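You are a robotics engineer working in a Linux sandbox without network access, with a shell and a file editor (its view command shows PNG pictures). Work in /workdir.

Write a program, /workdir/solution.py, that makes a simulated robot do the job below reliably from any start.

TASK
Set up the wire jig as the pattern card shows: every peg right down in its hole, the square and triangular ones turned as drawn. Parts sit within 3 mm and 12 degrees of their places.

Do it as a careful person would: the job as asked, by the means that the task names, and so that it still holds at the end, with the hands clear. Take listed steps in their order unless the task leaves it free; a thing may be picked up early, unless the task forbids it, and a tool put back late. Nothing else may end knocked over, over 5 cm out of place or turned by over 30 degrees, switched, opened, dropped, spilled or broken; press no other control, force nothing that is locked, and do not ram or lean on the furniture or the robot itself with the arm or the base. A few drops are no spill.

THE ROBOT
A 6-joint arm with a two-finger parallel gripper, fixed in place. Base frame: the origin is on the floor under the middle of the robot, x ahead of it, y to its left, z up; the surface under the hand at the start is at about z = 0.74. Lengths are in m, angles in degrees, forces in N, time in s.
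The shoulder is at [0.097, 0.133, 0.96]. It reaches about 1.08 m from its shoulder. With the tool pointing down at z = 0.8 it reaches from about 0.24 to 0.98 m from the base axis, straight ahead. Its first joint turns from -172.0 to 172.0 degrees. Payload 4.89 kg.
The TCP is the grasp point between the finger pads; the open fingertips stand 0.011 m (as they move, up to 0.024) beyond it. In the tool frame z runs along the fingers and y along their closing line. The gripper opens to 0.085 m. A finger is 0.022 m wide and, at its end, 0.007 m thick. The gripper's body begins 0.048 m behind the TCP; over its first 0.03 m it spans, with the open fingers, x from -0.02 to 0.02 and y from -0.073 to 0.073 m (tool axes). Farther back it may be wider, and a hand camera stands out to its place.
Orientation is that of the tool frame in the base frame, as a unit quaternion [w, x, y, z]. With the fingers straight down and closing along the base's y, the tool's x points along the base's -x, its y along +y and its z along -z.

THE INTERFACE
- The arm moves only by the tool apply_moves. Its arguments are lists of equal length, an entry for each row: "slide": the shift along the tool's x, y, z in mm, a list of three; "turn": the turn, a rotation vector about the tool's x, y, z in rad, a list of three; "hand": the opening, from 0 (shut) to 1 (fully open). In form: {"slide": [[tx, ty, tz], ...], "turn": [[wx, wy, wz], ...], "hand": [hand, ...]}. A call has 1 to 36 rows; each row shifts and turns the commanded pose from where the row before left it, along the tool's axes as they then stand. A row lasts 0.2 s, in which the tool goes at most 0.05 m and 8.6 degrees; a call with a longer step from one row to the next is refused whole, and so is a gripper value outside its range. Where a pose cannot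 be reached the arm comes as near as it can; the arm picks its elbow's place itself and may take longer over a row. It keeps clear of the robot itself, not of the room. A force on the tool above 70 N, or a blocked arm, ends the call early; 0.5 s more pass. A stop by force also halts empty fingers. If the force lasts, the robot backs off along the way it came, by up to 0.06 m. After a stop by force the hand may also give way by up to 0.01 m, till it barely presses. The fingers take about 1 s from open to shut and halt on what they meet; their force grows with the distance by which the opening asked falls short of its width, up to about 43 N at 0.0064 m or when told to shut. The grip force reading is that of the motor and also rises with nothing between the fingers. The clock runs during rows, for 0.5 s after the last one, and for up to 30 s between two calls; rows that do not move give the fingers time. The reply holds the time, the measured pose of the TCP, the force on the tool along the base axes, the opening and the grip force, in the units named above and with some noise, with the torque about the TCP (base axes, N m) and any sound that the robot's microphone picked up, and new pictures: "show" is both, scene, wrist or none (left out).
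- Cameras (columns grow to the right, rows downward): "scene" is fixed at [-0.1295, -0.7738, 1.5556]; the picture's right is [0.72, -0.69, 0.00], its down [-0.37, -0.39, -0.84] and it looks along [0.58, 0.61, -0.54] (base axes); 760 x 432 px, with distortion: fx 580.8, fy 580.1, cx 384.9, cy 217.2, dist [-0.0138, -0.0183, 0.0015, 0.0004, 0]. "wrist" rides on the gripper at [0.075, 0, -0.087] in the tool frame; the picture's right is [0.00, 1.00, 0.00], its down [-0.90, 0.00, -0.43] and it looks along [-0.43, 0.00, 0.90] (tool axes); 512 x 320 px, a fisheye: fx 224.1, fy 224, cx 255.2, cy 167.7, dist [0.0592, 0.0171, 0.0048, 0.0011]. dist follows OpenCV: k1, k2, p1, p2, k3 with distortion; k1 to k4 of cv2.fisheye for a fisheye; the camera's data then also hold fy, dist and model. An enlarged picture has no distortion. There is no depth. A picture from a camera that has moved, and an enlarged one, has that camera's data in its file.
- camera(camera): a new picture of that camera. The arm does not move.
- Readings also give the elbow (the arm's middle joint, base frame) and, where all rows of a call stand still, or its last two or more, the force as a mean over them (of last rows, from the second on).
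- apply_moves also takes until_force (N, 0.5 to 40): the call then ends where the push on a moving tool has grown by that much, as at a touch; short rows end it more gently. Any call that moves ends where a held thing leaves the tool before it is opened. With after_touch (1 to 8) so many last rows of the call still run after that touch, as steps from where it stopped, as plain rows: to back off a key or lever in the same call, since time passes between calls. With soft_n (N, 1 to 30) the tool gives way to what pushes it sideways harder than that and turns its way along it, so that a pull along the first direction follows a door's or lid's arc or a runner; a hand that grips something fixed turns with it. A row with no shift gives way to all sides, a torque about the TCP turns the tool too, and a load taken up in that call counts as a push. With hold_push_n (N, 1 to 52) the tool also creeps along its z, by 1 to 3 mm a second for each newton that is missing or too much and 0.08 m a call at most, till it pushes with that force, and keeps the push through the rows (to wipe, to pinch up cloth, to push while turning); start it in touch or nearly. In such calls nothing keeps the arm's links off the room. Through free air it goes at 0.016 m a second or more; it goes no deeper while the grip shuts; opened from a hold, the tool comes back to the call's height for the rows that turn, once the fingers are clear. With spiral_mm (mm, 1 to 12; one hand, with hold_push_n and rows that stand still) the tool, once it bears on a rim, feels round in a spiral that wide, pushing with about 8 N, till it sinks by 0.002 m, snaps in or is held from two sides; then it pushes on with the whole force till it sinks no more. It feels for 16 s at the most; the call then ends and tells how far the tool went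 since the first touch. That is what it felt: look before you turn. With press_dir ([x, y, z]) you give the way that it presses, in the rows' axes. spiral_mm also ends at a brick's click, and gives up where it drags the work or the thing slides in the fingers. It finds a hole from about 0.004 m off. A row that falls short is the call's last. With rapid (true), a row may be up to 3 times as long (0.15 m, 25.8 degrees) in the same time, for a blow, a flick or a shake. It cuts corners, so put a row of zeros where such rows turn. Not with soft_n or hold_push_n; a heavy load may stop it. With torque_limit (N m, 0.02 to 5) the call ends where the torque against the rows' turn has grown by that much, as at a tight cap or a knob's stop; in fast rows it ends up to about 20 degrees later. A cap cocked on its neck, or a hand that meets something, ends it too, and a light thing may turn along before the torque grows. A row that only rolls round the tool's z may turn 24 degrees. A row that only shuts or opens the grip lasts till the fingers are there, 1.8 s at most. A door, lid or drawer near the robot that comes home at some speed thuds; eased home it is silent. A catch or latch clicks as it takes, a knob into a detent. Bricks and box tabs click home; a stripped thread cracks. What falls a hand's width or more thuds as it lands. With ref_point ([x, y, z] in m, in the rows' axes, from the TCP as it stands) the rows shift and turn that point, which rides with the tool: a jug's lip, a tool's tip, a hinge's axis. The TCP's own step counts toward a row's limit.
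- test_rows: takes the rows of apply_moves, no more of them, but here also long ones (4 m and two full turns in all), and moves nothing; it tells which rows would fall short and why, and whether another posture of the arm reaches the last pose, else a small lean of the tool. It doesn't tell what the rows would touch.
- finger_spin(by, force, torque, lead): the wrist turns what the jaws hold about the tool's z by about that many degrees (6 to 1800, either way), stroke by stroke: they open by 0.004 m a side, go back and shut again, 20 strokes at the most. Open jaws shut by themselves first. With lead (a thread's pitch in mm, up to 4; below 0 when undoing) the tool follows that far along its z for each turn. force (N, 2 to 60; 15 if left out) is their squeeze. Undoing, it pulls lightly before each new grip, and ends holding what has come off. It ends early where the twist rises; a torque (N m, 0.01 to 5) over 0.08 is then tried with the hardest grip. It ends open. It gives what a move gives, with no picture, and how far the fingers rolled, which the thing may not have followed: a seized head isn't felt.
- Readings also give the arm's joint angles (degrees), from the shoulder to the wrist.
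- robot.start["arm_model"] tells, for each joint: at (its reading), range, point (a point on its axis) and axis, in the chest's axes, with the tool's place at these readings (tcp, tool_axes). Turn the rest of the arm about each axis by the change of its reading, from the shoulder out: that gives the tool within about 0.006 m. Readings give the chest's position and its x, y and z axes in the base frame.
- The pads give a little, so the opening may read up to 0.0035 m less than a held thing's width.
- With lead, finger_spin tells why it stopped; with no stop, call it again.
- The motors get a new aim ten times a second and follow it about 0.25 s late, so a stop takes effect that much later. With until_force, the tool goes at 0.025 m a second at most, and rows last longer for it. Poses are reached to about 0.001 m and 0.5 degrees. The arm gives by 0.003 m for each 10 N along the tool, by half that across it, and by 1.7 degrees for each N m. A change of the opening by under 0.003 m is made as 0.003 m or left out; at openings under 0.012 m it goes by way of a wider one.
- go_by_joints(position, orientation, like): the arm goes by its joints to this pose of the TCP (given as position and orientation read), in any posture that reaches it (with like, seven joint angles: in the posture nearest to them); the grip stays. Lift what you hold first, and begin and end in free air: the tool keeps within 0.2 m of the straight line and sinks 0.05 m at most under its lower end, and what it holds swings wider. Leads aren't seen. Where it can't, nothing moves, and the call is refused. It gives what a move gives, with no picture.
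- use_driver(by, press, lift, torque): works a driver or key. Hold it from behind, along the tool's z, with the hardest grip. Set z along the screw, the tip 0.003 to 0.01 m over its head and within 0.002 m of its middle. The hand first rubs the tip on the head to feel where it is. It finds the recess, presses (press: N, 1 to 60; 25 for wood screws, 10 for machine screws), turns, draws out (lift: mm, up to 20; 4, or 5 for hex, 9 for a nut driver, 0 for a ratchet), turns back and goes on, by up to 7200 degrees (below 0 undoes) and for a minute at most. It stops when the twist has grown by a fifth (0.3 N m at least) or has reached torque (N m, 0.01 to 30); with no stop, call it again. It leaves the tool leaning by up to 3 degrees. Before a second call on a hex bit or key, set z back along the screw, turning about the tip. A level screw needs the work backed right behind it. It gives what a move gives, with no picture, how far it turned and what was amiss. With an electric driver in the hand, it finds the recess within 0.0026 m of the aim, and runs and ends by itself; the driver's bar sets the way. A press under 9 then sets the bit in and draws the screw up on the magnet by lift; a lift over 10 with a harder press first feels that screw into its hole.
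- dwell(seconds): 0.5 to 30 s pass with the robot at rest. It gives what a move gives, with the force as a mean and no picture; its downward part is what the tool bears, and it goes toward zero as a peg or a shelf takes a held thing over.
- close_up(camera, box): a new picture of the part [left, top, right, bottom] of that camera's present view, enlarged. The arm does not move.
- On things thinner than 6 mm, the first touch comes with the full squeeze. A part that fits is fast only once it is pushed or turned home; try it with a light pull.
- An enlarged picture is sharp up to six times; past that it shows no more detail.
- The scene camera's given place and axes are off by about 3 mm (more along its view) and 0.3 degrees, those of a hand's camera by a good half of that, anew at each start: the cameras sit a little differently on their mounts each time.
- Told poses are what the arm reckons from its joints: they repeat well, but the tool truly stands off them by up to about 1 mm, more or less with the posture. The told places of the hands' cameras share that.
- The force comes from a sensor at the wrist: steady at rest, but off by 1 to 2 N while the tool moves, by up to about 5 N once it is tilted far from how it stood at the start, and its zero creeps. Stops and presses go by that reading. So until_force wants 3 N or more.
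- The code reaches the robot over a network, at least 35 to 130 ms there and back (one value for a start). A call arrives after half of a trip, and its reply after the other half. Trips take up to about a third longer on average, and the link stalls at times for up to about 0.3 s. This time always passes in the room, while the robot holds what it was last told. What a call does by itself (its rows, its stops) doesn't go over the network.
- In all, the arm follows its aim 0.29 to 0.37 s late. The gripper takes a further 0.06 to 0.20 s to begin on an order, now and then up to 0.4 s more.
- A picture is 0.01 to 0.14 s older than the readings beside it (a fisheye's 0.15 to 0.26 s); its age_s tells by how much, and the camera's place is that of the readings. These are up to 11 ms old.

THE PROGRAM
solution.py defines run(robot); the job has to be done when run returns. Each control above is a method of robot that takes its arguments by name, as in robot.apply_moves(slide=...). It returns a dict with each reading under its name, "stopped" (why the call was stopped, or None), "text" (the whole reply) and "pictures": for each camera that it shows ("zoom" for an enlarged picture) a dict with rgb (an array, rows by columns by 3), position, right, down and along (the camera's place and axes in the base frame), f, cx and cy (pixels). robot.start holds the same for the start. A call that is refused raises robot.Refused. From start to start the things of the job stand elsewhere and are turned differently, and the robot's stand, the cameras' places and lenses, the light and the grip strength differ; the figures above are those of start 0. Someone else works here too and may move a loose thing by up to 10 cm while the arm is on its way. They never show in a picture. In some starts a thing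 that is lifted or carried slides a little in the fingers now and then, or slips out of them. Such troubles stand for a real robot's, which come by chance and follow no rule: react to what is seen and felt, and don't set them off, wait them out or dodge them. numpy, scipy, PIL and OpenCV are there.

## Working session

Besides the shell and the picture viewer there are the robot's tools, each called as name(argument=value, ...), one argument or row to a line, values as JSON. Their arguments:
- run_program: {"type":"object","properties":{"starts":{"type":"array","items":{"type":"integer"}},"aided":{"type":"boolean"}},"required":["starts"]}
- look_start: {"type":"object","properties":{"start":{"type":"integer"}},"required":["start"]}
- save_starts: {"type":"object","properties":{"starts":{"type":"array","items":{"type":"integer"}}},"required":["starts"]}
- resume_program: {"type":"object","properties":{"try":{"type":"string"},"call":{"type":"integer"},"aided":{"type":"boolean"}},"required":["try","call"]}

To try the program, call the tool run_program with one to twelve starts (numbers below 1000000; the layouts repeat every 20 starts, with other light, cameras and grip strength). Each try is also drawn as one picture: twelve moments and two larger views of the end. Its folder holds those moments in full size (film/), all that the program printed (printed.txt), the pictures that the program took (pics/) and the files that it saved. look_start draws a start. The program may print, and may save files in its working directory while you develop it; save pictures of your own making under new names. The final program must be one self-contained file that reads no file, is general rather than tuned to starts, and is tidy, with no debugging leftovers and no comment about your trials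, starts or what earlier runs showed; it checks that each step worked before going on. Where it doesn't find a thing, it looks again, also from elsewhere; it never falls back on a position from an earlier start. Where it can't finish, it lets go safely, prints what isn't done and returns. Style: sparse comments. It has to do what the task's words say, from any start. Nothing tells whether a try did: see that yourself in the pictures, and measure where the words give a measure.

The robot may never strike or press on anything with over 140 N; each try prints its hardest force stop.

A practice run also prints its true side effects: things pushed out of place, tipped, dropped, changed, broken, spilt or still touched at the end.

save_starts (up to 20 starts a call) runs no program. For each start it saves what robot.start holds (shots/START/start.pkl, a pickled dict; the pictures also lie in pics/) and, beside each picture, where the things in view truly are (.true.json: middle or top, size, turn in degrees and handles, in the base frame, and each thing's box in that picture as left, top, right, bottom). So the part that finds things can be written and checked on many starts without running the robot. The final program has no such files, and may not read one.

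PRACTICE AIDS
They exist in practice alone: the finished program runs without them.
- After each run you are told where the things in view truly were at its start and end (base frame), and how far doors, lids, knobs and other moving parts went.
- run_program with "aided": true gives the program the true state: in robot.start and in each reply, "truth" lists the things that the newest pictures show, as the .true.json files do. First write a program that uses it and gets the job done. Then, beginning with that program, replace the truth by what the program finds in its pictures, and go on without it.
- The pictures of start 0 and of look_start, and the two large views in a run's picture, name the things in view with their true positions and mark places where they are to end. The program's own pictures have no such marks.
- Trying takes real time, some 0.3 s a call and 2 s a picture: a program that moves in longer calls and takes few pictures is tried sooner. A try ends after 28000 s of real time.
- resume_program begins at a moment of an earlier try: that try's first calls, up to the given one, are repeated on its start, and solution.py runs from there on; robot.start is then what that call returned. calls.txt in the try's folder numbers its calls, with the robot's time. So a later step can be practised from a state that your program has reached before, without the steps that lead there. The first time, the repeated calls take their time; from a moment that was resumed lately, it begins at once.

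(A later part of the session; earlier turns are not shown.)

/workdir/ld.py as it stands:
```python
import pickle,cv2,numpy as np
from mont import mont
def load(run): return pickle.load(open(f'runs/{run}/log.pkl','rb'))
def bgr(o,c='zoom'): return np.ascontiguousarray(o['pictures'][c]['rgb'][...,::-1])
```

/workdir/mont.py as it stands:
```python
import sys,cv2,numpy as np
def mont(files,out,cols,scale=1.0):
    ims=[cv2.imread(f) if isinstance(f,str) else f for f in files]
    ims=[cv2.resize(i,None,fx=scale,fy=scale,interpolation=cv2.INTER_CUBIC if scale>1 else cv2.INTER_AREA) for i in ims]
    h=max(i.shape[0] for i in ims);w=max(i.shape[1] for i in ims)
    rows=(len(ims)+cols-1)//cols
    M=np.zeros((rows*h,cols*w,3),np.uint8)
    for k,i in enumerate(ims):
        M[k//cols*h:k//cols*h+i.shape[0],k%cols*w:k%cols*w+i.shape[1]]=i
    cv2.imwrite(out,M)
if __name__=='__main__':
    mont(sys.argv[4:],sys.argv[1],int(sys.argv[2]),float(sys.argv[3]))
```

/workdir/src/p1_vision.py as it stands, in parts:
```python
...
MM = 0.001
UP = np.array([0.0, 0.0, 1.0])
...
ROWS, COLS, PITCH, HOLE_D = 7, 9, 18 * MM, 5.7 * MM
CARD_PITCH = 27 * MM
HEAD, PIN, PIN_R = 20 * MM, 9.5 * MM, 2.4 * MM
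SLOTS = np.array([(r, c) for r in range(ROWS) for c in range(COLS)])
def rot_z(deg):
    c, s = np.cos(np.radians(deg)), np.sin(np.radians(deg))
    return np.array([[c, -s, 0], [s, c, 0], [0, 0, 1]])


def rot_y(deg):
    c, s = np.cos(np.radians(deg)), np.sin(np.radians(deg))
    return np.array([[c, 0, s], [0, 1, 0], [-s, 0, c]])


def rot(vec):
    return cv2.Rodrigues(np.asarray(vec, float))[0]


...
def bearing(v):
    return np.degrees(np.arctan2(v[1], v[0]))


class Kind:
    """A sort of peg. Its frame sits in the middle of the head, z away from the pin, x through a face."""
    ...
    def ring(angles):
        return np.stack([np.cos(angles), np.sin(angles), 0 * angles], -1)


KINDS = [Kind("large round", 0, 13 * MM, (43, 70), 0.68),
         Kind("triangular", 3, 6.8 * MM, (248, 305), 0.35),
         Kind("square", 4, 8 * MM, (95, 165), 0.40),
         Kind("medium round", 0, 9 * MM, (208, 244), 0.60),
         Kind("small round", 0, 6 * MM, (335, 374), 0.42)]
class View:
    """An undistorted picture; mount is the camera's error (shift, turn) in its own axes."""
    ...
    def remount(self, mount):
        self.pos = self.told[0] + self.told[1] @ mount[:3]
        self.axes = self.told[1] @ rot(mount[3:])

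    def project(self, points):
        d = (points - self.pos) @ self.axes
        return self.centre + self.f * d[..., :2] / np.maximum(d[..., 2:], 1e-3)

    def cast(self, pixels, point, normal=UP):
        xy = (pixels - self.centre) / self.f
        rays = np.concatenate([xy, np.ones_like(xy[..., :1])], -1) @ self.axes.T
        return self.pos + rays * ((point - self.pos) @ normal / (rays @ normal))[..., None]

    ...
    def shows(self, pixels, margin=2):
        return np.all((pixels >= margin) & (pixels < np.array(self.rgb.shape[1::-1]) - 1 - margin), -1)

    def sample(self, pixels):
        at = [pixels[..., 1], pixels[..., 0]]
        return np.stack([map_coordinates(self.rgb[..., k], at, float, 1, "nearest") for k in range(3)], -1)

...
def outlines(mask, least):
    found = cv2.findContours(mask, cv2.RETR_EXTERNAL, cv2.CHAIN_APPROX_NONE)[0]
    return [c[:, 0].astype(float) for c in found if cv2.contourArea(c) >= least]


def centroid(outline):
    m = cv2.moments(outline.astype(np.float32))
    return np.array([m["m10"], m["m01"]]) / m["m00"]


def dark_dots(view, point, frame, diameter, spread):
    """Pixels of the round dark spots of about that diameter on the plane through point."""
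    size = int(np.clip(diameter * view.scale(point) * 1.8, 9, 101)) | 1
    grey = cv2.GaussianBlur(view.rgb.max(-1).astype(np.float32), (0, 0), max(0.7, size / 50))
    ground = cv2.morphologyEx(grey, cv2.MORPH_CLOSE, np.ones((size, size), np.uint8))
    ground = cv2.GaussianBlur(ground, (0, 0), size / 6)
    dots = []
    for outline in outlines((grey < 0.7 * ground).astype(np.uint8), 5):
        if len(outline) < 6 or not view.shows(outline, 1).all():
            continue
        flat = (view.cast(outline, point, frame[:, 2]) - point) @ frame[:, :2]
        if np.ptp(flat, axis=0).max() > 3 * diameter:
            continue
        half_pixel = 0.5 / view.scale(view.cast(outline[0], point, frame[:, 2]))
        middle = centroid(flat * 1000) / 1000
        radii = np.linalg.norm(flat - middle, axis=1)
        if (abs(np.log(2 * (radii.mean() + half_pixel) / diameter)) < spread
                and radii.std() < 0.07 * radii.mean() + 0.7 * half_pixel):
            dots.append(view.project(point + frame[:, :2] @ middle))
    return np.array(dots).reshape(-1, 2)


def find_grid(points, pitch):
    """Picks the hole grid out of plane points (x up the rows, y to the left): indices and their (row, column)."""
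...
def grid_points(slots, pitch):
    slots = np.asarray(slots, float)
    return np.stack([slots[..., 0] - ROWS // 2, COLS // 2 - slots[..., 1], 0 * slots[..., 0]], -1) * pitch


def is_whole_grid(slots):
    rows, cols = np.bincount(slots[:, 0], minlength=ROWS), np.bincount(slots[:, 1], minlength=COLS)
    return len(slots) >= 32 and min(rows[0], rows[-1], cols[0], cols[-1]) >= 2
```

View /workdir/v/a.png

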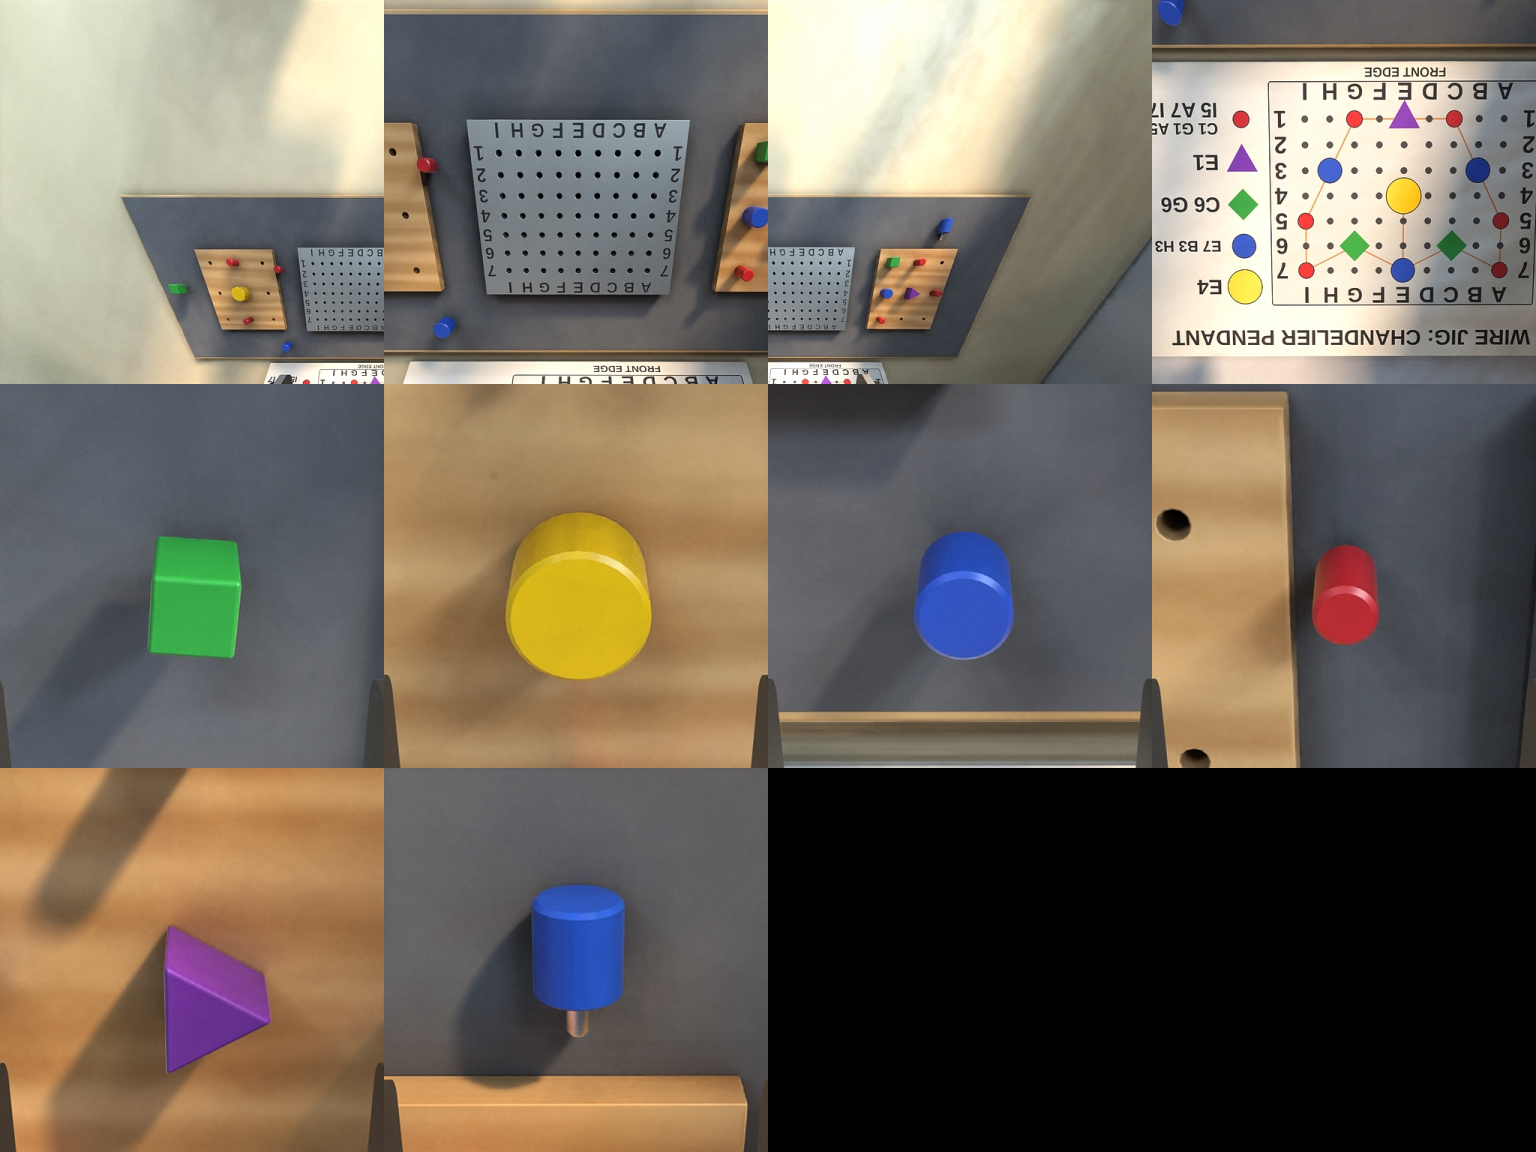

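```bash
cd /workdir && cat > src/p2_pegs.py <<'EOF'


class Peg:
    def __init__(self, kind, pos, frame=np.eye(3)):
        self.kind, self.pos, self.frame, self.axis = kind, pos, frame, frame[:, 2]
        self.head = pos + kind.hull @ frame.T
        self.tip = pos - self.axis * (HEAD / 2 + PIN)
        self.lean = np.degrees(np.arccos(np.clip(self.axis[2], -1, 1)))

    def points(self):
        return np.vstack([self.head, self.tip])

    def out_of(self, pos, frame):
        return Peg(self.kind, pos + frame @ self.pos, frame @ self.frame)

    def within(self, pos, frame):
        return Peg(self.kind, (self.pos - pos) @ frame, frame.T @ self.frame)

    def flipped(self):
        return Peg(self.kind, self.pos, self.frame * (1, -1, -1))


def convex(points):
    return points[cv2.convexHull((points - points[0]).astype(np.float32), returnPoints=False)[:, 0]]


def sides(polygon):
    steps = np.roll(polygon, -1, 0) - polygon
    normals = steps[:, ::-1] * (1, -1) / np.linalg.norm(steps, axis=1)[:, None]
    return normals, (normals * polygon).sum(1)


def beyond(polygon, points):
    normals, offsets = sides(polygon)
    return (points @ normals.T - offsets).max(-1)


def blobs(view, kind, point, known=()):
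    """Outlines of the patches of a kind's colour, leaving out the known pegs."""
    mask, scale = view.mask(kind), view.scale(point)
    for peg in known:
        if peg.kind is kind:
            shape = convex(view.project(peg.head)).round().astype(np.int32)
            cv2.fillConvexPoly(mask, shape, 0)
            cv2.polylines(mask, [shape], True, 0, int(3 * MM * scale) + 2)
    size = int(1.5 * MM * scale) | 1
    mask = cv2.morphologyEx(mask, cv2.MORPH_OPEN, cv2.getStructuringElement(cv2.MORPH_ELLIPSE, (size, size)))
    return outlines(mask, (6 * MM * scale) ** 2)


def peg_edge(view, kind, point, reach, known=()):
    """Sub-pixel points on the convex parts of the outline of the peg that is seen nearest to point."""
    found = blobs(view, kind, point, known)
    gaps = [-cv2.pointPolygonTest(b.astype(np.float32), tuple(view.project(point)), True) for b in found]
    if not found or min(gaps) > reach * view.scale(point):
        return None
    outline = found[np.argmin(gaps)]
    normals = (np.roll(outline, 3, 0) - np.roll(outline, -3, 0))[:, ::-1] * (1, -1)
    normals /= np.linalg.norm(normals, axis=1)[:, None] + 1e-9
    keep = (beyond(convex(outline), outline) > -2.5) & view.shows(outline, 5)
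    outline, normals = outline[keep], normals[keep]
    if len(outline) < 20:
        return None
    colours = view.sample(outline[:, None] + normals[:, None] * np.linspace(-4, 4, 17)[:, None])
    colours -= colours[:, -2:].mean(1, keepdims=True)
    inner = colours[:, :2].mean(1, keepdims=True)
    share = np.clip((colours * inner).sum(-1) / ((inner ** 2).sum(-1) + 1e-9), 0, 1)
    return outline + normals * (share.sum(1, keepdims=True) / 2 - 4.25)


def soften(errors, knee):
    return np.sign(errors) * knee * np.sqrt(np.log1p((errors / knee) ** 2))


def fit_peg(guess, sights, slack=(30, 30, 30, 60, 60, 60), axes=np.eye(3)):
    """Fits a peg to (view, edge) pairs; slack is how far it may be off the guess, in mm and degrees."""
    sparse = [(view, edge[::max(1, len(edge) // 70)]) for view, edge in sights]

    def pose(x):
        return Peg(guess.kind, guess.pos + axes @ x[:3] * MM, rot(axes @ np.radians(x[3:])) @ guess.frame)

    def misfit(x, knee):
        peg = pose(x)
        errors = [beyond(convex(view.project(peg.head)), edge) / view.scale(peg.pos) / MM for view, edge in sparse]
        return np.concatenate([soften(e, knee) * 30 / np.sqrt(len(e)) for e in errors] + [soften(x / slack, 2)])

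    x = np.zeros(6)
    for knee in (1.5, 0.25):
        result = least_squares(misfit, x, args=(knee,), x_scale=[1, 1, 1, 4, 4, 4], ftol=1e-3, max_nfev=25)
        x = result.x
    return pose(x), result.cost


def agreement(peg, sights):
    """The mean share of the peg's outline that the pictures bear out."""
    shares = []
    for view, edge in sights:
        shape = convex(view.project(peg.head))
        shape = np.vstack([shape, shape[:1]])
        run = np.r_[0, np.cumsum(np.linalg.norm(np.diff(shape, axis=0), axis=1))]
        spots = np.stack([np.interp(np.linspace(0, run[-1], 80), run, shape[:, k]) for k in (0, 1)], -1)
        shares.append(np.mean(cKDTree(edge).query(spots)[0] < 1 + 0.35 * MM * view.scale(peg.pos)))
    return np.mean(shares)


def pin_contrast(peg, view):
    line = peg.tip + peg.axis * np.linspace(1.5 * MM, 6.5 * MM, 8)[:, None]
    across = np.cross(peg.axis, peg.pos - view.pos)
    across /= np.linalg.norm(across)
    colours = np.log(20 + view.sample(view.project(
        line[:, None] + across * np.array([-3.6, -1.8, -0.9, 0, 0.9, 1.8, 3.6])[:, None] * MM)))
    flanks = [np.linalg.norm(colours[:, 1:-1] - colours[:, [k]], axis=-1) for k in (0, -1)]
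    return np.median(np.minimum(*flanks).mean(1))


def pin_covers_head(peg, view):
    line = view.project(peg.tip + peg.axis * np.linspace(0, 0.7 * PIN, 10)[:, None])
    return map_coordinates(view.mask(peg.kind), line.T[::-1], order=0).mean() < 0.5


def locate_peg(kind, sights):
    """The pose of a peg that may stand, lie or lean, from two views; None if nothing fits."""
    weights, sums = np.zeros((3, 3)), np.zeros(3)
    for view, edge in sights:
        ray = view.axes @ np.r_[(centroid(convex(edge)) - view.centre) / view.f, 1]
        square = np.eye(3) - np.outer(ray, ray) / (ray @ ray)
        weights, sums = weights + square, sums + square @ view.pos
    middle = np.linalg.solve(weights, sums)
    frames = [rot_z(yaw) for yaw in (np.arange(3) * kind.period / 3 if kind.sides else [0])]
    frames += [rot_z(yaw) @ rot_y(90) for yaw in range(0, 180, 30)]
    peg = min((fit_peg(Peg(kind, middle, frame), sights) for frame in frames), key=lambda fit: fit[1])[0]
    peg = peg if peg.lean < 90 else peg.flipped()
    if peg.lean < 60:
        flip = all(pin_covers_head(peg.flipped(), view) for view, _ in sights)
    else:
        flip = sum(pin_contrast(peg.flipped(), view) - pin_contrast(peg, view) for view, _ in sights) > 0
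    peg = fit_peg(peg.flipped() if flip else peg, sights)[0]
    return peg if agreement(peg, sights) > 0.55 else None


def read_card(view, point):
    """The card's marks as {(row, column): (kind, turn)}, and its plain dots as pixels and slots."""
    frame = rot_y(-55)
    dots = dark_dots(view, point, frame, CARD_DOT, 0.5)
    found, slots = find_grid((view.cast(dots, point, frame[:, 2]) - point) @ frame[:, :2], CARD_PITCH)
    if not is_whole_grid(slots):
        return None
    mapping = cv2.findHomography(dots[found], grid_points(slots, 1.0)[:, :2])[0]
    marks = {}
    for kind in KINDS:
        for outline in outlines(view.mask(kind, 0.8), (0.3 * CARD_PITCH * view.scale(point)) ** 2):
            shape = convex(cv2.perspectiveTransform(outline[None], mapping)[0])
            middle = centroid(shape)
            gaps = np.linalg.norm(grid_points(SLOTS, 1.0)[:, :2] - middle, axis=1)
            if gaps.min() < 0.3:
                angles = np.linspace(0, 2 * np.pi, 120, endpoint=False)
                extent = (Kind.ring(angles)[:, :2] @ (shape - middle).T).max(1)
                turn = np.angle(-extent @ np.exp(1j * kind.sides * angles), deg=True) / max(kind.sides, 1)
                marks[tuple(SLOTS[gaps.argmin()].tolist())] = kind, turn if kind.sides else 0.0
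    if not marks or len(marks) + len(slots) < len(SLOTS) - 4:
        return None
    return marks, dots[found], slots
EOF
sed -i 's/^CARD_PITCH = 27 \* MM/CARD_PITCH, CARD_DOT = 27 * MM, 7 * MM/' src/p1_vision.py
cat > t_fit.py <<'EOF'
exec(open('src/p1_vision.py').read()+open('src/p2_pegs.py').read())
from ld import *
import time
ims=[]
for s in [6,7,8,9,13,15,16,18]:
    L=load(f'004_start{s}')
    T=[o for n,o,p,R in L if n=='over'][0]['truth']
    o=[o for n,o,p,R in L if n=='card'][0]
    c=np.array([t for t in T if 'card' in t['name']][0]['centre'])
    r=read_card(View(o['pictures']['zoom']),c)
    print(s, r and ' '.join(f"{'ABCDEFGHI'[k[1]]}{k[0]+1}{v[0].name[:2]}{v[1]:.0f}" for k,v in r[0].items()))
    for n,o,p,R in L:
        if n.endswith('peg') and s in (6,13,18):
            v=View(o['pictures']['zoom']); k=[k for k in KINDS if k.name in n][0]
            t=min([t for t in T if t['name']==n],key=lambda t:np.linalg.norm(np.array(t['centre'][:2])-p[:2]))
            c=np.array(t['centre'])
            t0=time.time()
            e=peg_edge(v,k,c,0.02)
            frames = [rot_z(yaw) for yaw in (np.arange(3) * k.period / 3 if k.sides else [0])]
            frames += [rot_z(yaw) @ rot_y(90) for yaw in range(0, 180, 30)]
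            F=[fit_peg(Peg(k,c,f),[(v,e)]) for f in frames]
            g,cost=min(F,key=lambda f:f[1])
            if g.lean>90: g=g.flipped()
            print('  ',n[:6],t['tilt'],t['yaw'],t['foot_top_z'][1],'|',((g.pos-c)*1000).round(1),'lean %.1f yaw %.1f'%(g.lean,bearing(g.frame[:,0])),'agree %.2f'%agreement(g,[(v,e)]),np.round([f[1] for f in F]),'pin %.2f %.2f'%(pin_contrast(g,v),pin_contrast(g.flipped(),v)),pin_covers_head(g.flipped(),v),'%.1fs'%(time.time()-t0))
            im=bgr(o).copy()
            cv2.polylines(im,[(convex(v.project(g.head))*16).astype(np.int32)],True,(255,255,255),1,cv2.LINE_AA,4)
            ims.append(im[130:430,106:406])
mont(ims,'v/a.png',6,0.9)
EOF
python3 t_fit.py
```

```text
6 E4la0 E1tr-0 C6sq-44 G6sq-44 E7me0 H3me0 B3me0 I7sm0 A7sm0 A5sm0 I5sm0 C1sm0 G1sm0
   square 0 -49.0 0.781 | [ 4.   0.1 -0.9] lean 1.1 yaw -4.4 agree 1.00 [ 1.  1.  1.  5. 29. 81. 44. 44.  5.] pin 0.02 0.02 False 0.2s
   large  0 -90.0 0.784 | [3.1 0.1 1.2] lean 2.5 yaw -1.1 agree 0.90 [ 9. 37. 37. 58. 51. 54. 36.] pin 0.03 0.02 False 0.2s
   medium 0 -156.0 0.781 | [ 4.1  0.3 -1.3] lean 1.7 yaw -0.9 agree 0.99 [ 9. 25. 26. 42. 63. 22. 25.] pin 0.04 0.02 False 0.2s
   small  0 -15.0 0.781 | [ 2.7 -0.1  1.9] lean 1.5 yaw -1.0 agree 0.94 [ 0. 43. 44. 41. 41.  2. 46.] pin 0.13 0.03 False 0.2s
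   triang 0 -60.0 0.784 | [10.6  1.8 -6.4] lean 0.4 yaw 30.1 agree 1.00 [ 5.  1. 18. 12. 69. 72. 63. 68. 12.] pin 0.05 0.02 False 0.2s
   medium 90 -91.0 0.771 | [-1.5 -0.5 -5.4] lean 88.8 yaw 87.9 agree 0.80 [ 8.  4.  4. 90. 90. 87.  2.] pin 0.02 0.40 True 0.1s
7 E4la0 E1tr0 C6sq45 G6sq-45 E7me0 B3me0 H3me0 A7sm0 I7sm0 A5sm0 I5sm0 C1sm0 G1sm0
8 E4la0 E1tr-0 C6sq-44 G6sq45 E7me0 B3me0 H3me0 A7sm0 I7sm0 A5sm0 I5sm0 C1sm0 G1sm0Traceback (most recent call last):
  File "/workdir/t_fit.py", line 9, in <module>
    c=np.array([t for t in T if 'card' in t['name']][0]['centre'])
               ~~~~~~~~~~~~~~~~~~~~~~~~~~~~~~~~~~~~~^^^
IndexError: list index out of range
```

```bash
cd /workdir && sed -i "s/    c=np.array(\[t for t in T if 'card' in t\['name'\]\]\[0\]\['centre'\])/    c=np.array([t for t in T if 'plate' in t['name']][0]['centre'])+[0.27,0,0.1]/" t_fit.py && python3 t_fit.py | tail -19; ls runs/004_start6 runs/004_start6/pics | head -30; cat runs/004_start6/pics/$(ls runs/004_start6/pics | grep json | head -1)
```

```text
   triang 0 -60.0 0.784 | [10.6  1.8 -6.4] lean 0.4 yaw 30.1 agree 1.00 [ 5.  1. 18. 12. 69. 72. 63. 68. 12.] pin 0.05 0.02 False 0.2s
   medium 90 -91.0 0.771 | [-1.5 -0.5 -5.4] lean 88.8 yaw 87.9 agree 0.80 [ 8.  4.  4. 90. 90. 87.  2.] pin 0.02 0.40 True 0.1s
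7 E4la0 E1tr0 C6sq45 G6sq-45 E7me0 B3me0 H3me0 A7sm0 I7sm0 A5sm0 I5sm0 C1sm0 G1sm0
8 E4la0 E1tr-0 C6sq-44 G6sq45 E7me0 B3me0 H3me0 A7sm0 I7sm0 A5sm0 I5sm0 C1sm0 G1sm0
9 E4la0 E1tr0 G6sq-45 C6sq45 E7me0 H3me0 B3me0 I7sm0 A7sm0 I5sm0 A5sm0 C1sm0 G1sm0
13 E4la0 E1tr-0 C6sq-45 G6sq45 E7me0 B3me0 H3me0 A7sm0 I7sm0 A5sm0 I5sm0 C1sm0 G1sm0
   square 0 116.0 0.781 | [-3.3 -0.5  1.5] lean 0.7 yaw 71.0 agree 0.97 [ 2. 18.  2. 19. 14. 48. 40. 14. 13.] pin 0.03 0.02 False 0.2s
   large  0 -90.0 0.784 | [-4.6 -0.4  4.5] lean 2.0 yaw -0.8 agree 0.88 [ 5. 32. 32. 61. 46. 48. 33.] pin 0.02 0.02 False 0.2s
   medium 0 -139.0 0.781 | [-4.1 -0.5  2.8] lean 1.1 yaw 2.2 agree 0.90 [ 9. 37. 37. 42. 85. 37. 37.] pin 0.10 0.02 False 0.2s
   square 90 174.0 0.776 | [-5.2 -5.6 -2. ] lean 89.5 yaw 14.6 agree 1.00 [5. 6. 6. 9. 9. 2. 2. 5. 9.] pin 0.02 1.11 True 0.2s
   triang 0 -60.0 0.784 | [ 1.8  1.3 -3.5] lean 0.5 yaw 30.1 agree 1.00 [ 1.  4.  1. 12. 12. 77. 64. 71. 12.] pin 0.04 0.02 False 0.2s
15 None
16 None
18 E4la0 E1tr-1 G6sq45 C6sq45 E7me0 H3me0 B3me0 A7sm0 I7sm0 I5sm0 A5sm0 C1sm0 G1sm0
   large  0 -90.0 0.784 | [1.6 2.2 7.4] lean 2.1 yaw 4.1 agree 0.91 [ 9. 32. 32. 52. 51. 56. 31.] pin 0.03 0.01 False 0.2s
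   medium 0 -22.0 0.781 | [2.2 2.  5.2] lean 0.8 yaw -1.1 agree 0.99 [  7.  28.  30.  73. 101.   8.  28.] pin 0.05 0.02 False 0.2s
   small  0 11.0 0.781 | [2.8 1.9 4.5] lean 0.4 yaw 10.3 agree 1.00 [ 6. 37. 38. 38. 55. 55. 38.] pin 0.07 0.04 False 0.2s
   small  90 1.0 0.766 | [ 1.6 -2.9  1.5] lean 88.3 yaw 171.3 agree 0.99 [10. 48. 47.  5.  2.  2.  2.] pin 0.05 1.04 True 0.2s
   triang 0 -60.0 0.784 | [7.3 3.3 0.5] lean 0.3 yaw 30.0 agree 1.00 [ 1.  1. 18. 12. 70. 72. 18. 68. 12.] pin 0.03 0.02 False 0.2s
runs/004_start6:
calls.txt
film
film.png
log.pkl
pics
printed.txt
solution.py

runs/004_start6/pics:
000_scene.json
000_scene.png
000_wrist.json
000_wrist.png
001_scene.json
001_scene.png
001_wrist.json
001_wrist.png
002_wrist.json
002_wrist.png
003_zoom.json
003_zoom.png
004_zoom.json
004_zoom.png
005_zoom.json
005_zoom.png
007_zoom.json
007_zoom.png
010_zoom.json
010_zoom.png
{"position": [0.3784, 0.4853, 1.5282], "right": [-0.9171, -0.3987, 0.0], "down": [-0.3023, 0.6953, -0.652], "along": [0.2599, -0.598, -0.7582], "f": 503.6, "cx": 384.9, "cy": 217.2, "fy": 503.0, "dist": [-0.0138, -0.0183, 0.0015, 0.0004, 0], "model": "radial", "age_s": 0.101}
```

View /workdir/v/a.png

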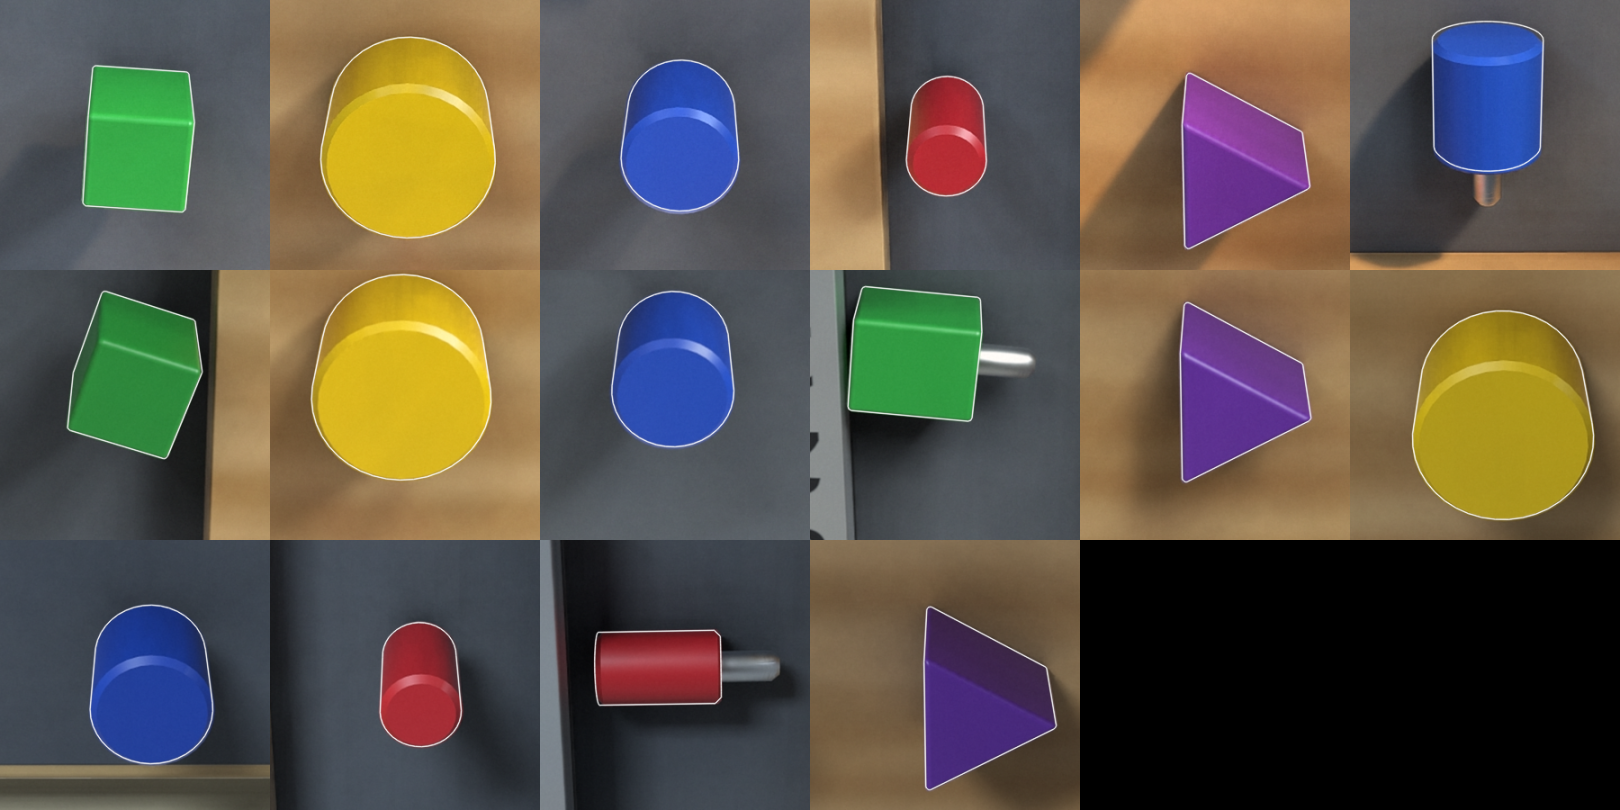

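```bash
cd /workdir && cat > t_fit2.py <<'EOF'
exec(open('src/p1_vision.py').read()+open('src/p2_pegs.py').read())
from ld import *
ims=[]
for s in [15,16]:
    L=load(f'004_start{s}')
    T=[o for n,o,p,R in L if n=='over'][0]['truth']
    o=[o for n,o,p,R in L if n=='card'][0]
    c=np.array([t for t in T if 'plate' in t['name']][0]['centre'])+[0.27,0,0.1]
    v=View(o['pictures']['zoom']); F=rot_y(-55)
    d=dark_dots(v,c,F,CARD_DOT,0.5); i,sl=find_grid((v.cast(d,c,F[:,2])-c)@F[:,:2],CARD_PITCH)
    print(len(d),len(i),is_whole_grid(sl))
    im=bgr(o).copy()
    for q in d: cv2.circle(im,tuple(q.astype(int)),3,(0,0,255),-1)
    ims.append(im)
mont(ims,'v/a.png',2,1)
R_={}
for s in [6,7,8,9,13,15,16,18]:
    L=load(f'004_start{s}')
    T=[o for n,o,p,R in L if n=='over'][0]['truth']; pl=np.array([t for t in T if 'plate' in t['name']][0]['centre'])+[0,0,0.008]
    V=[View(o['pictures']['zoom']) for n,o,p,R in L if n=='cal']+[[View(o['pictures']['zoom']) for n,o,p,R in L if n=='survey'][1]]
    obs=[]
    for v in V:
        d=dark_dots(v,pl,np.eye(3),HOLE_D,0.3)
        i,sl=find_grid(v.cast(d,pl)[:,:2],PITCH); obs.append((d[i],sl))
    def res(x):
        r=[]
        for v,ob in zip(V,obs):
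            v.remount(x[:6]*MM); P=pl+x[6:9]*MM+grid_points(ob[1],PITCH)@rot(x[9:12]*MM).T
            r.append(((v.project(P)-ob[0])/v.scale(P)[:,None]*1000))
        return r
    x=least_squares(lambda x:np.concatenate([r.ravel() for r in res(x)]+[x[:3]/2*0.5,x[3:6]/3*0.5,x[9:11]/1]),np.zeros(12)).x
    for n,o,p,R in L:
        if n.endswith('peg'):
            v=View(o['pictures']['zoom'],x[:6]*MM); k=[k for k in KINDS if k.name in n][0]
            t=min([t for t in T if t['name']==n],key=lambda t:np.linalg.norm(np.array(t['centre'][:2])-p[:2]))
            if t['tilt']>5: continue
            c=np.array(t['centre']); c[2]=(0.774 if t['foot_top_z'][1]>0.783 else 0.7715)+x[8]*MM
            e=peg_edge(v,k,c,0.02)
            frames = [rot_z(yaw) for yaw in (np.arange(3) * k.period / 3 if k.sides else [0])]
            g,cost=min([fit_peg(Peg(k,c,f),[(v,e)]) for f in frames],key=lambda f:f[1])
            R_.setdefault(k.name,[]).append(np.r_[(g.pos-c)*1000,g.axis[:2]*57,cost])
np.set_printoptions(suppress=True,linewidth=200)
for k,v in R_.items(): print(k,len(v),np.mean(v,0).round(2),np.std(v,0).round(2))
EOF
python3 t_fit2.py
```

```text
2 0 False
44 42 False
square 6 [ 1.43  1.13 -2.29  0.11  0.33  1.31] [1.22 0.79 0.46 0.69 0.28 0.89]
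large round 8 [ 0.18  0.74 -0.27 -2.06 -0.15  6.88] [1.37 1.32 0.33 0.56 0.15 2.03]
medium round 6 [ 0.61  0.24 -1.2  -1.49 -0.1   6.65] [1.71 1.57 0.78 0.46 0.23 2.61]
small round 6 [-0.42  0.71 -0.   -0.92  0.05  2.56] [1.51 1.67 1.55 0.79 0.23 2.22]
triangular 8 [ 6.79  2.23 -7.38  0.2  -0.03  0.59] [1.53 1.33 0.27 0.17 0.15 0.13]
```

View /workdir/v/a.png

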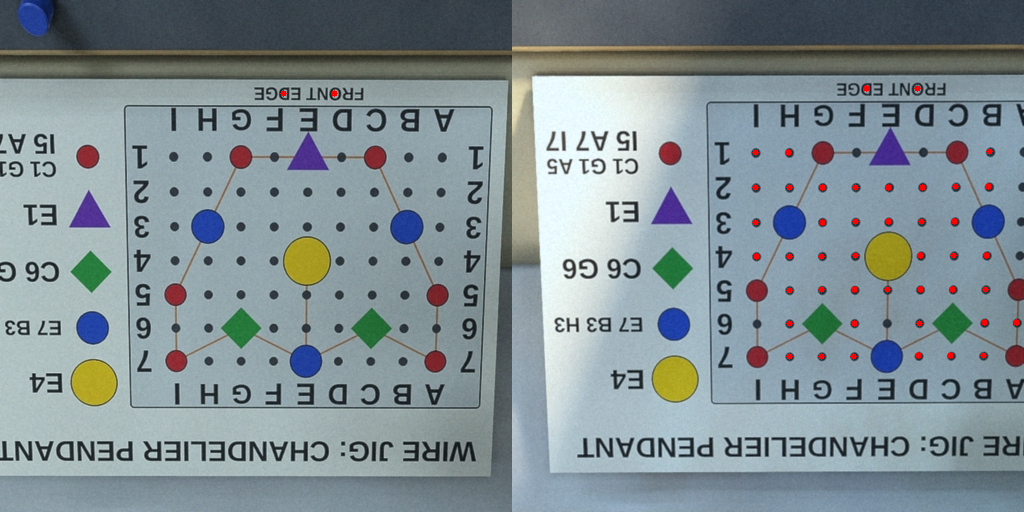

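```bash
cd /workdir && python3 - <<'EOF'
s=open('src/p1_vision.py').read()
s=s.replace('''    found = cv2.findContours(mask, cv2.RETR_EXTERNAL, cv2.CHAIN_APPROX_NONE)[0]
    return [c[:, 0].astype(float) for c in found if cv2.contourArea(c) >= least]''','''    found, tree = cv2.findContours(mask, cv2.RETR_CCOMP, cv2.CHAIN_APPROX_NONE)
    return [c[:, 0].astype(float) for i, c in enumerate(found) if tree[0, i, 3] < 0 and cv2.contourArea(c) >= least]''')
s=s.replace('''    dots = []
    for outline in outlines((grey < 0.7 * ground).astype(np.uint8), 5):''','''    dark = cv2.morphologyEx((grey < 0.7 * ground).astype(np.uint8), cv2.MORPH_OPEN, np.ones((3, 3), np.uint8))
    dots = []
    for outline in outlines(dark, 5):''')
open('src/p1_vision.py','w').write(s)
EOF
cat > t_fit3.py <<'EOF'
exec(open('t_fit2.py').read().split('R_={}')[0])
D={}
for s in [6,7,8,9,13,15,16,18]:
    L=load(f'004_start{s}')
    T=[o for n,o,p,R in L if n=='over'][0]['truth']; pl=np.array([t for t in T if 'plate' in t['name']][0]['centre'])+[0,0,0.008]
    V=[View(o['pictures']['zoom']) for n,o,p,R in L if n=='cal']+[[View(o['pictures']['zoom']) for n,o,p,R in L if n=='survey'][1]]
    obs=[]
    for v in V:
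        d=dark_dots(v,pl,np.eye(3),HOLE_D,0.3)
        i,sl=find_grid(v.cast(d,pl)[:,:2],PITCH); obs.append((d[i],sl))
    def res(x):
        r=[]
        for v,ob in zip(V,obs):
            v.remount(x[:6]*MM); P=pl+x[6:9]*MM+grid_points(ob[1],PITCH)@rot(x[9:12]*MM).T
            r.append(((v.project(P)-ob[0])/v.scale(P)[:,None]*1000))
        return r
    x=least_squares(lambda x:np.concatenate([r.ravel() for r in res(x)]+[x[:3]/2*0.5,x[3:6]/3*0.5,x[9:11]/1]),np.zeros(12)).x
    print(s,[len(o[0]) for o in obs],x[6:9].round(1),end=';')
    for n,o,p,R in L:
        if n.endswith('peg'):
            v=View(o['pictures']['zoom'],x[:6]*MM); k=[k for k in KINDS if k.name in n][0]
            t=min([t for t in T if t['name']==n],key=lambda t:np.linalg.norm(np.array(t['centre'][:2])-p[:2]))
            if t['tilt']>5: continue
            c=np.array(t['centre']); c[2]=(0.774 if t['foot_top_z'][1]>0.783 else 0.7715)+x[8]*MM
            e=peg_edge(v,k,c,0.02)
            frames = [rot_z(yaw) for yaw in (np.arange(3) * k.period / 3 if k.sides else [0])]
            g,cost=min([fit_peg(Peg(k,c,f),[(v,e)]) for f in frames],key=lambda f:f[1])
            D.setdefault(k.name,[]).append((v,e,v.cast(v.project(g.pos),c),bearing(g.frame[:,0])))
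print()
def hull(k,r,e,h,e2):
    if k.sides:
        centres = np.radians((np.arange(k.sides) + 0.5) * k.period)
        arcs = (centres[:, None] + np.radians(k.period) * np.linspace(-0.5, 0.5, 5)).ravel()
        core = np.repeat(k.ring(centres), 5, 0) * (r - e) / np.cos(np.pi / k.sides)
        levels = [(core + k.ring(arcs) * e * np.cos(a), s * (h / 2 - e + e * np.sin(a))) for s in (-1, 1) for a in (0, np.pi / 4, np.pi / 2)]
    else:
        ring = k.ring(np.linspace(0, 2 * np.pi, 40, endpoint=False))
        levels = [(ring * (r-e2), -h / 2),(ring * r, -h / 2+e2), (ring * r, h / 2 - e),(ring * (r - e), h / 2)]
    return np.vstack([p + UP * z for p, z in levels])*MM
for k in KINDS:
    d=D[k.name]
    def res(x):
        H=hull(k,*x[:4]); out=[]
        for i,(v,e,c,yaw) in enumerate(d):
            q=x[4+3*i:7+3*i]
            out.append(beyond(convex(v.project(c+np.r_[q[:2],0]*MM+H@rot_z(yaw+q[2]).T)),e)/v.scale(c)/MM)
        return np.concatenate(out)
    r=least_squares(res,np.r_[k.r*1000,0.8,20,0.3,np.zeros(3*len(d))],loss='soft_l1',f_scale=0.1)
    print(k.name,r.x[:4].round(2),np.std(r.fun).round(3))
EOF
python3 t_fit3.py
```

```text
50 50 True
47 46 False
6 [63, 63, 63, 63, 63, 60, 63] [ 0.8  1.8 -0. ];7 [63, 63, 63, 63, 63, 59, 63] [ 1.  -0.3 -0.4];8 [63, 63, 63, 63, 63, 60, 63] [-2.2 -1.8 -0. ];9 [63, 63, 63, 63, 63, 59, 63] [ 0.7  0.6 -1.1];13 [63, 63, 63, 63, 63, 59, 63] [-2.4  1.1 -1. ];15 [63, 63, 63, 63, 63, 59, 63] [ 0.7 -1.1 -0.5];16 [63, 63, 63, 63, 63, 59, 63] [-1.5  2.  -0.7];18 [63, 63, 63, 63, 63, 59, 63] [-0.2  2.  -0.7];
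large round [13.01  1.48 19.81  0.  ] 0.235
triangular [ 6.51  0.65 19.18  3.63] 0.04
square [  7.97   1.03  20.17 -42.85] 0.059
medium round [ 8.91  1.13 19.81  0.35] 0.196
small round [ 6.01  1.24 19.86  0.15] 0.116
```

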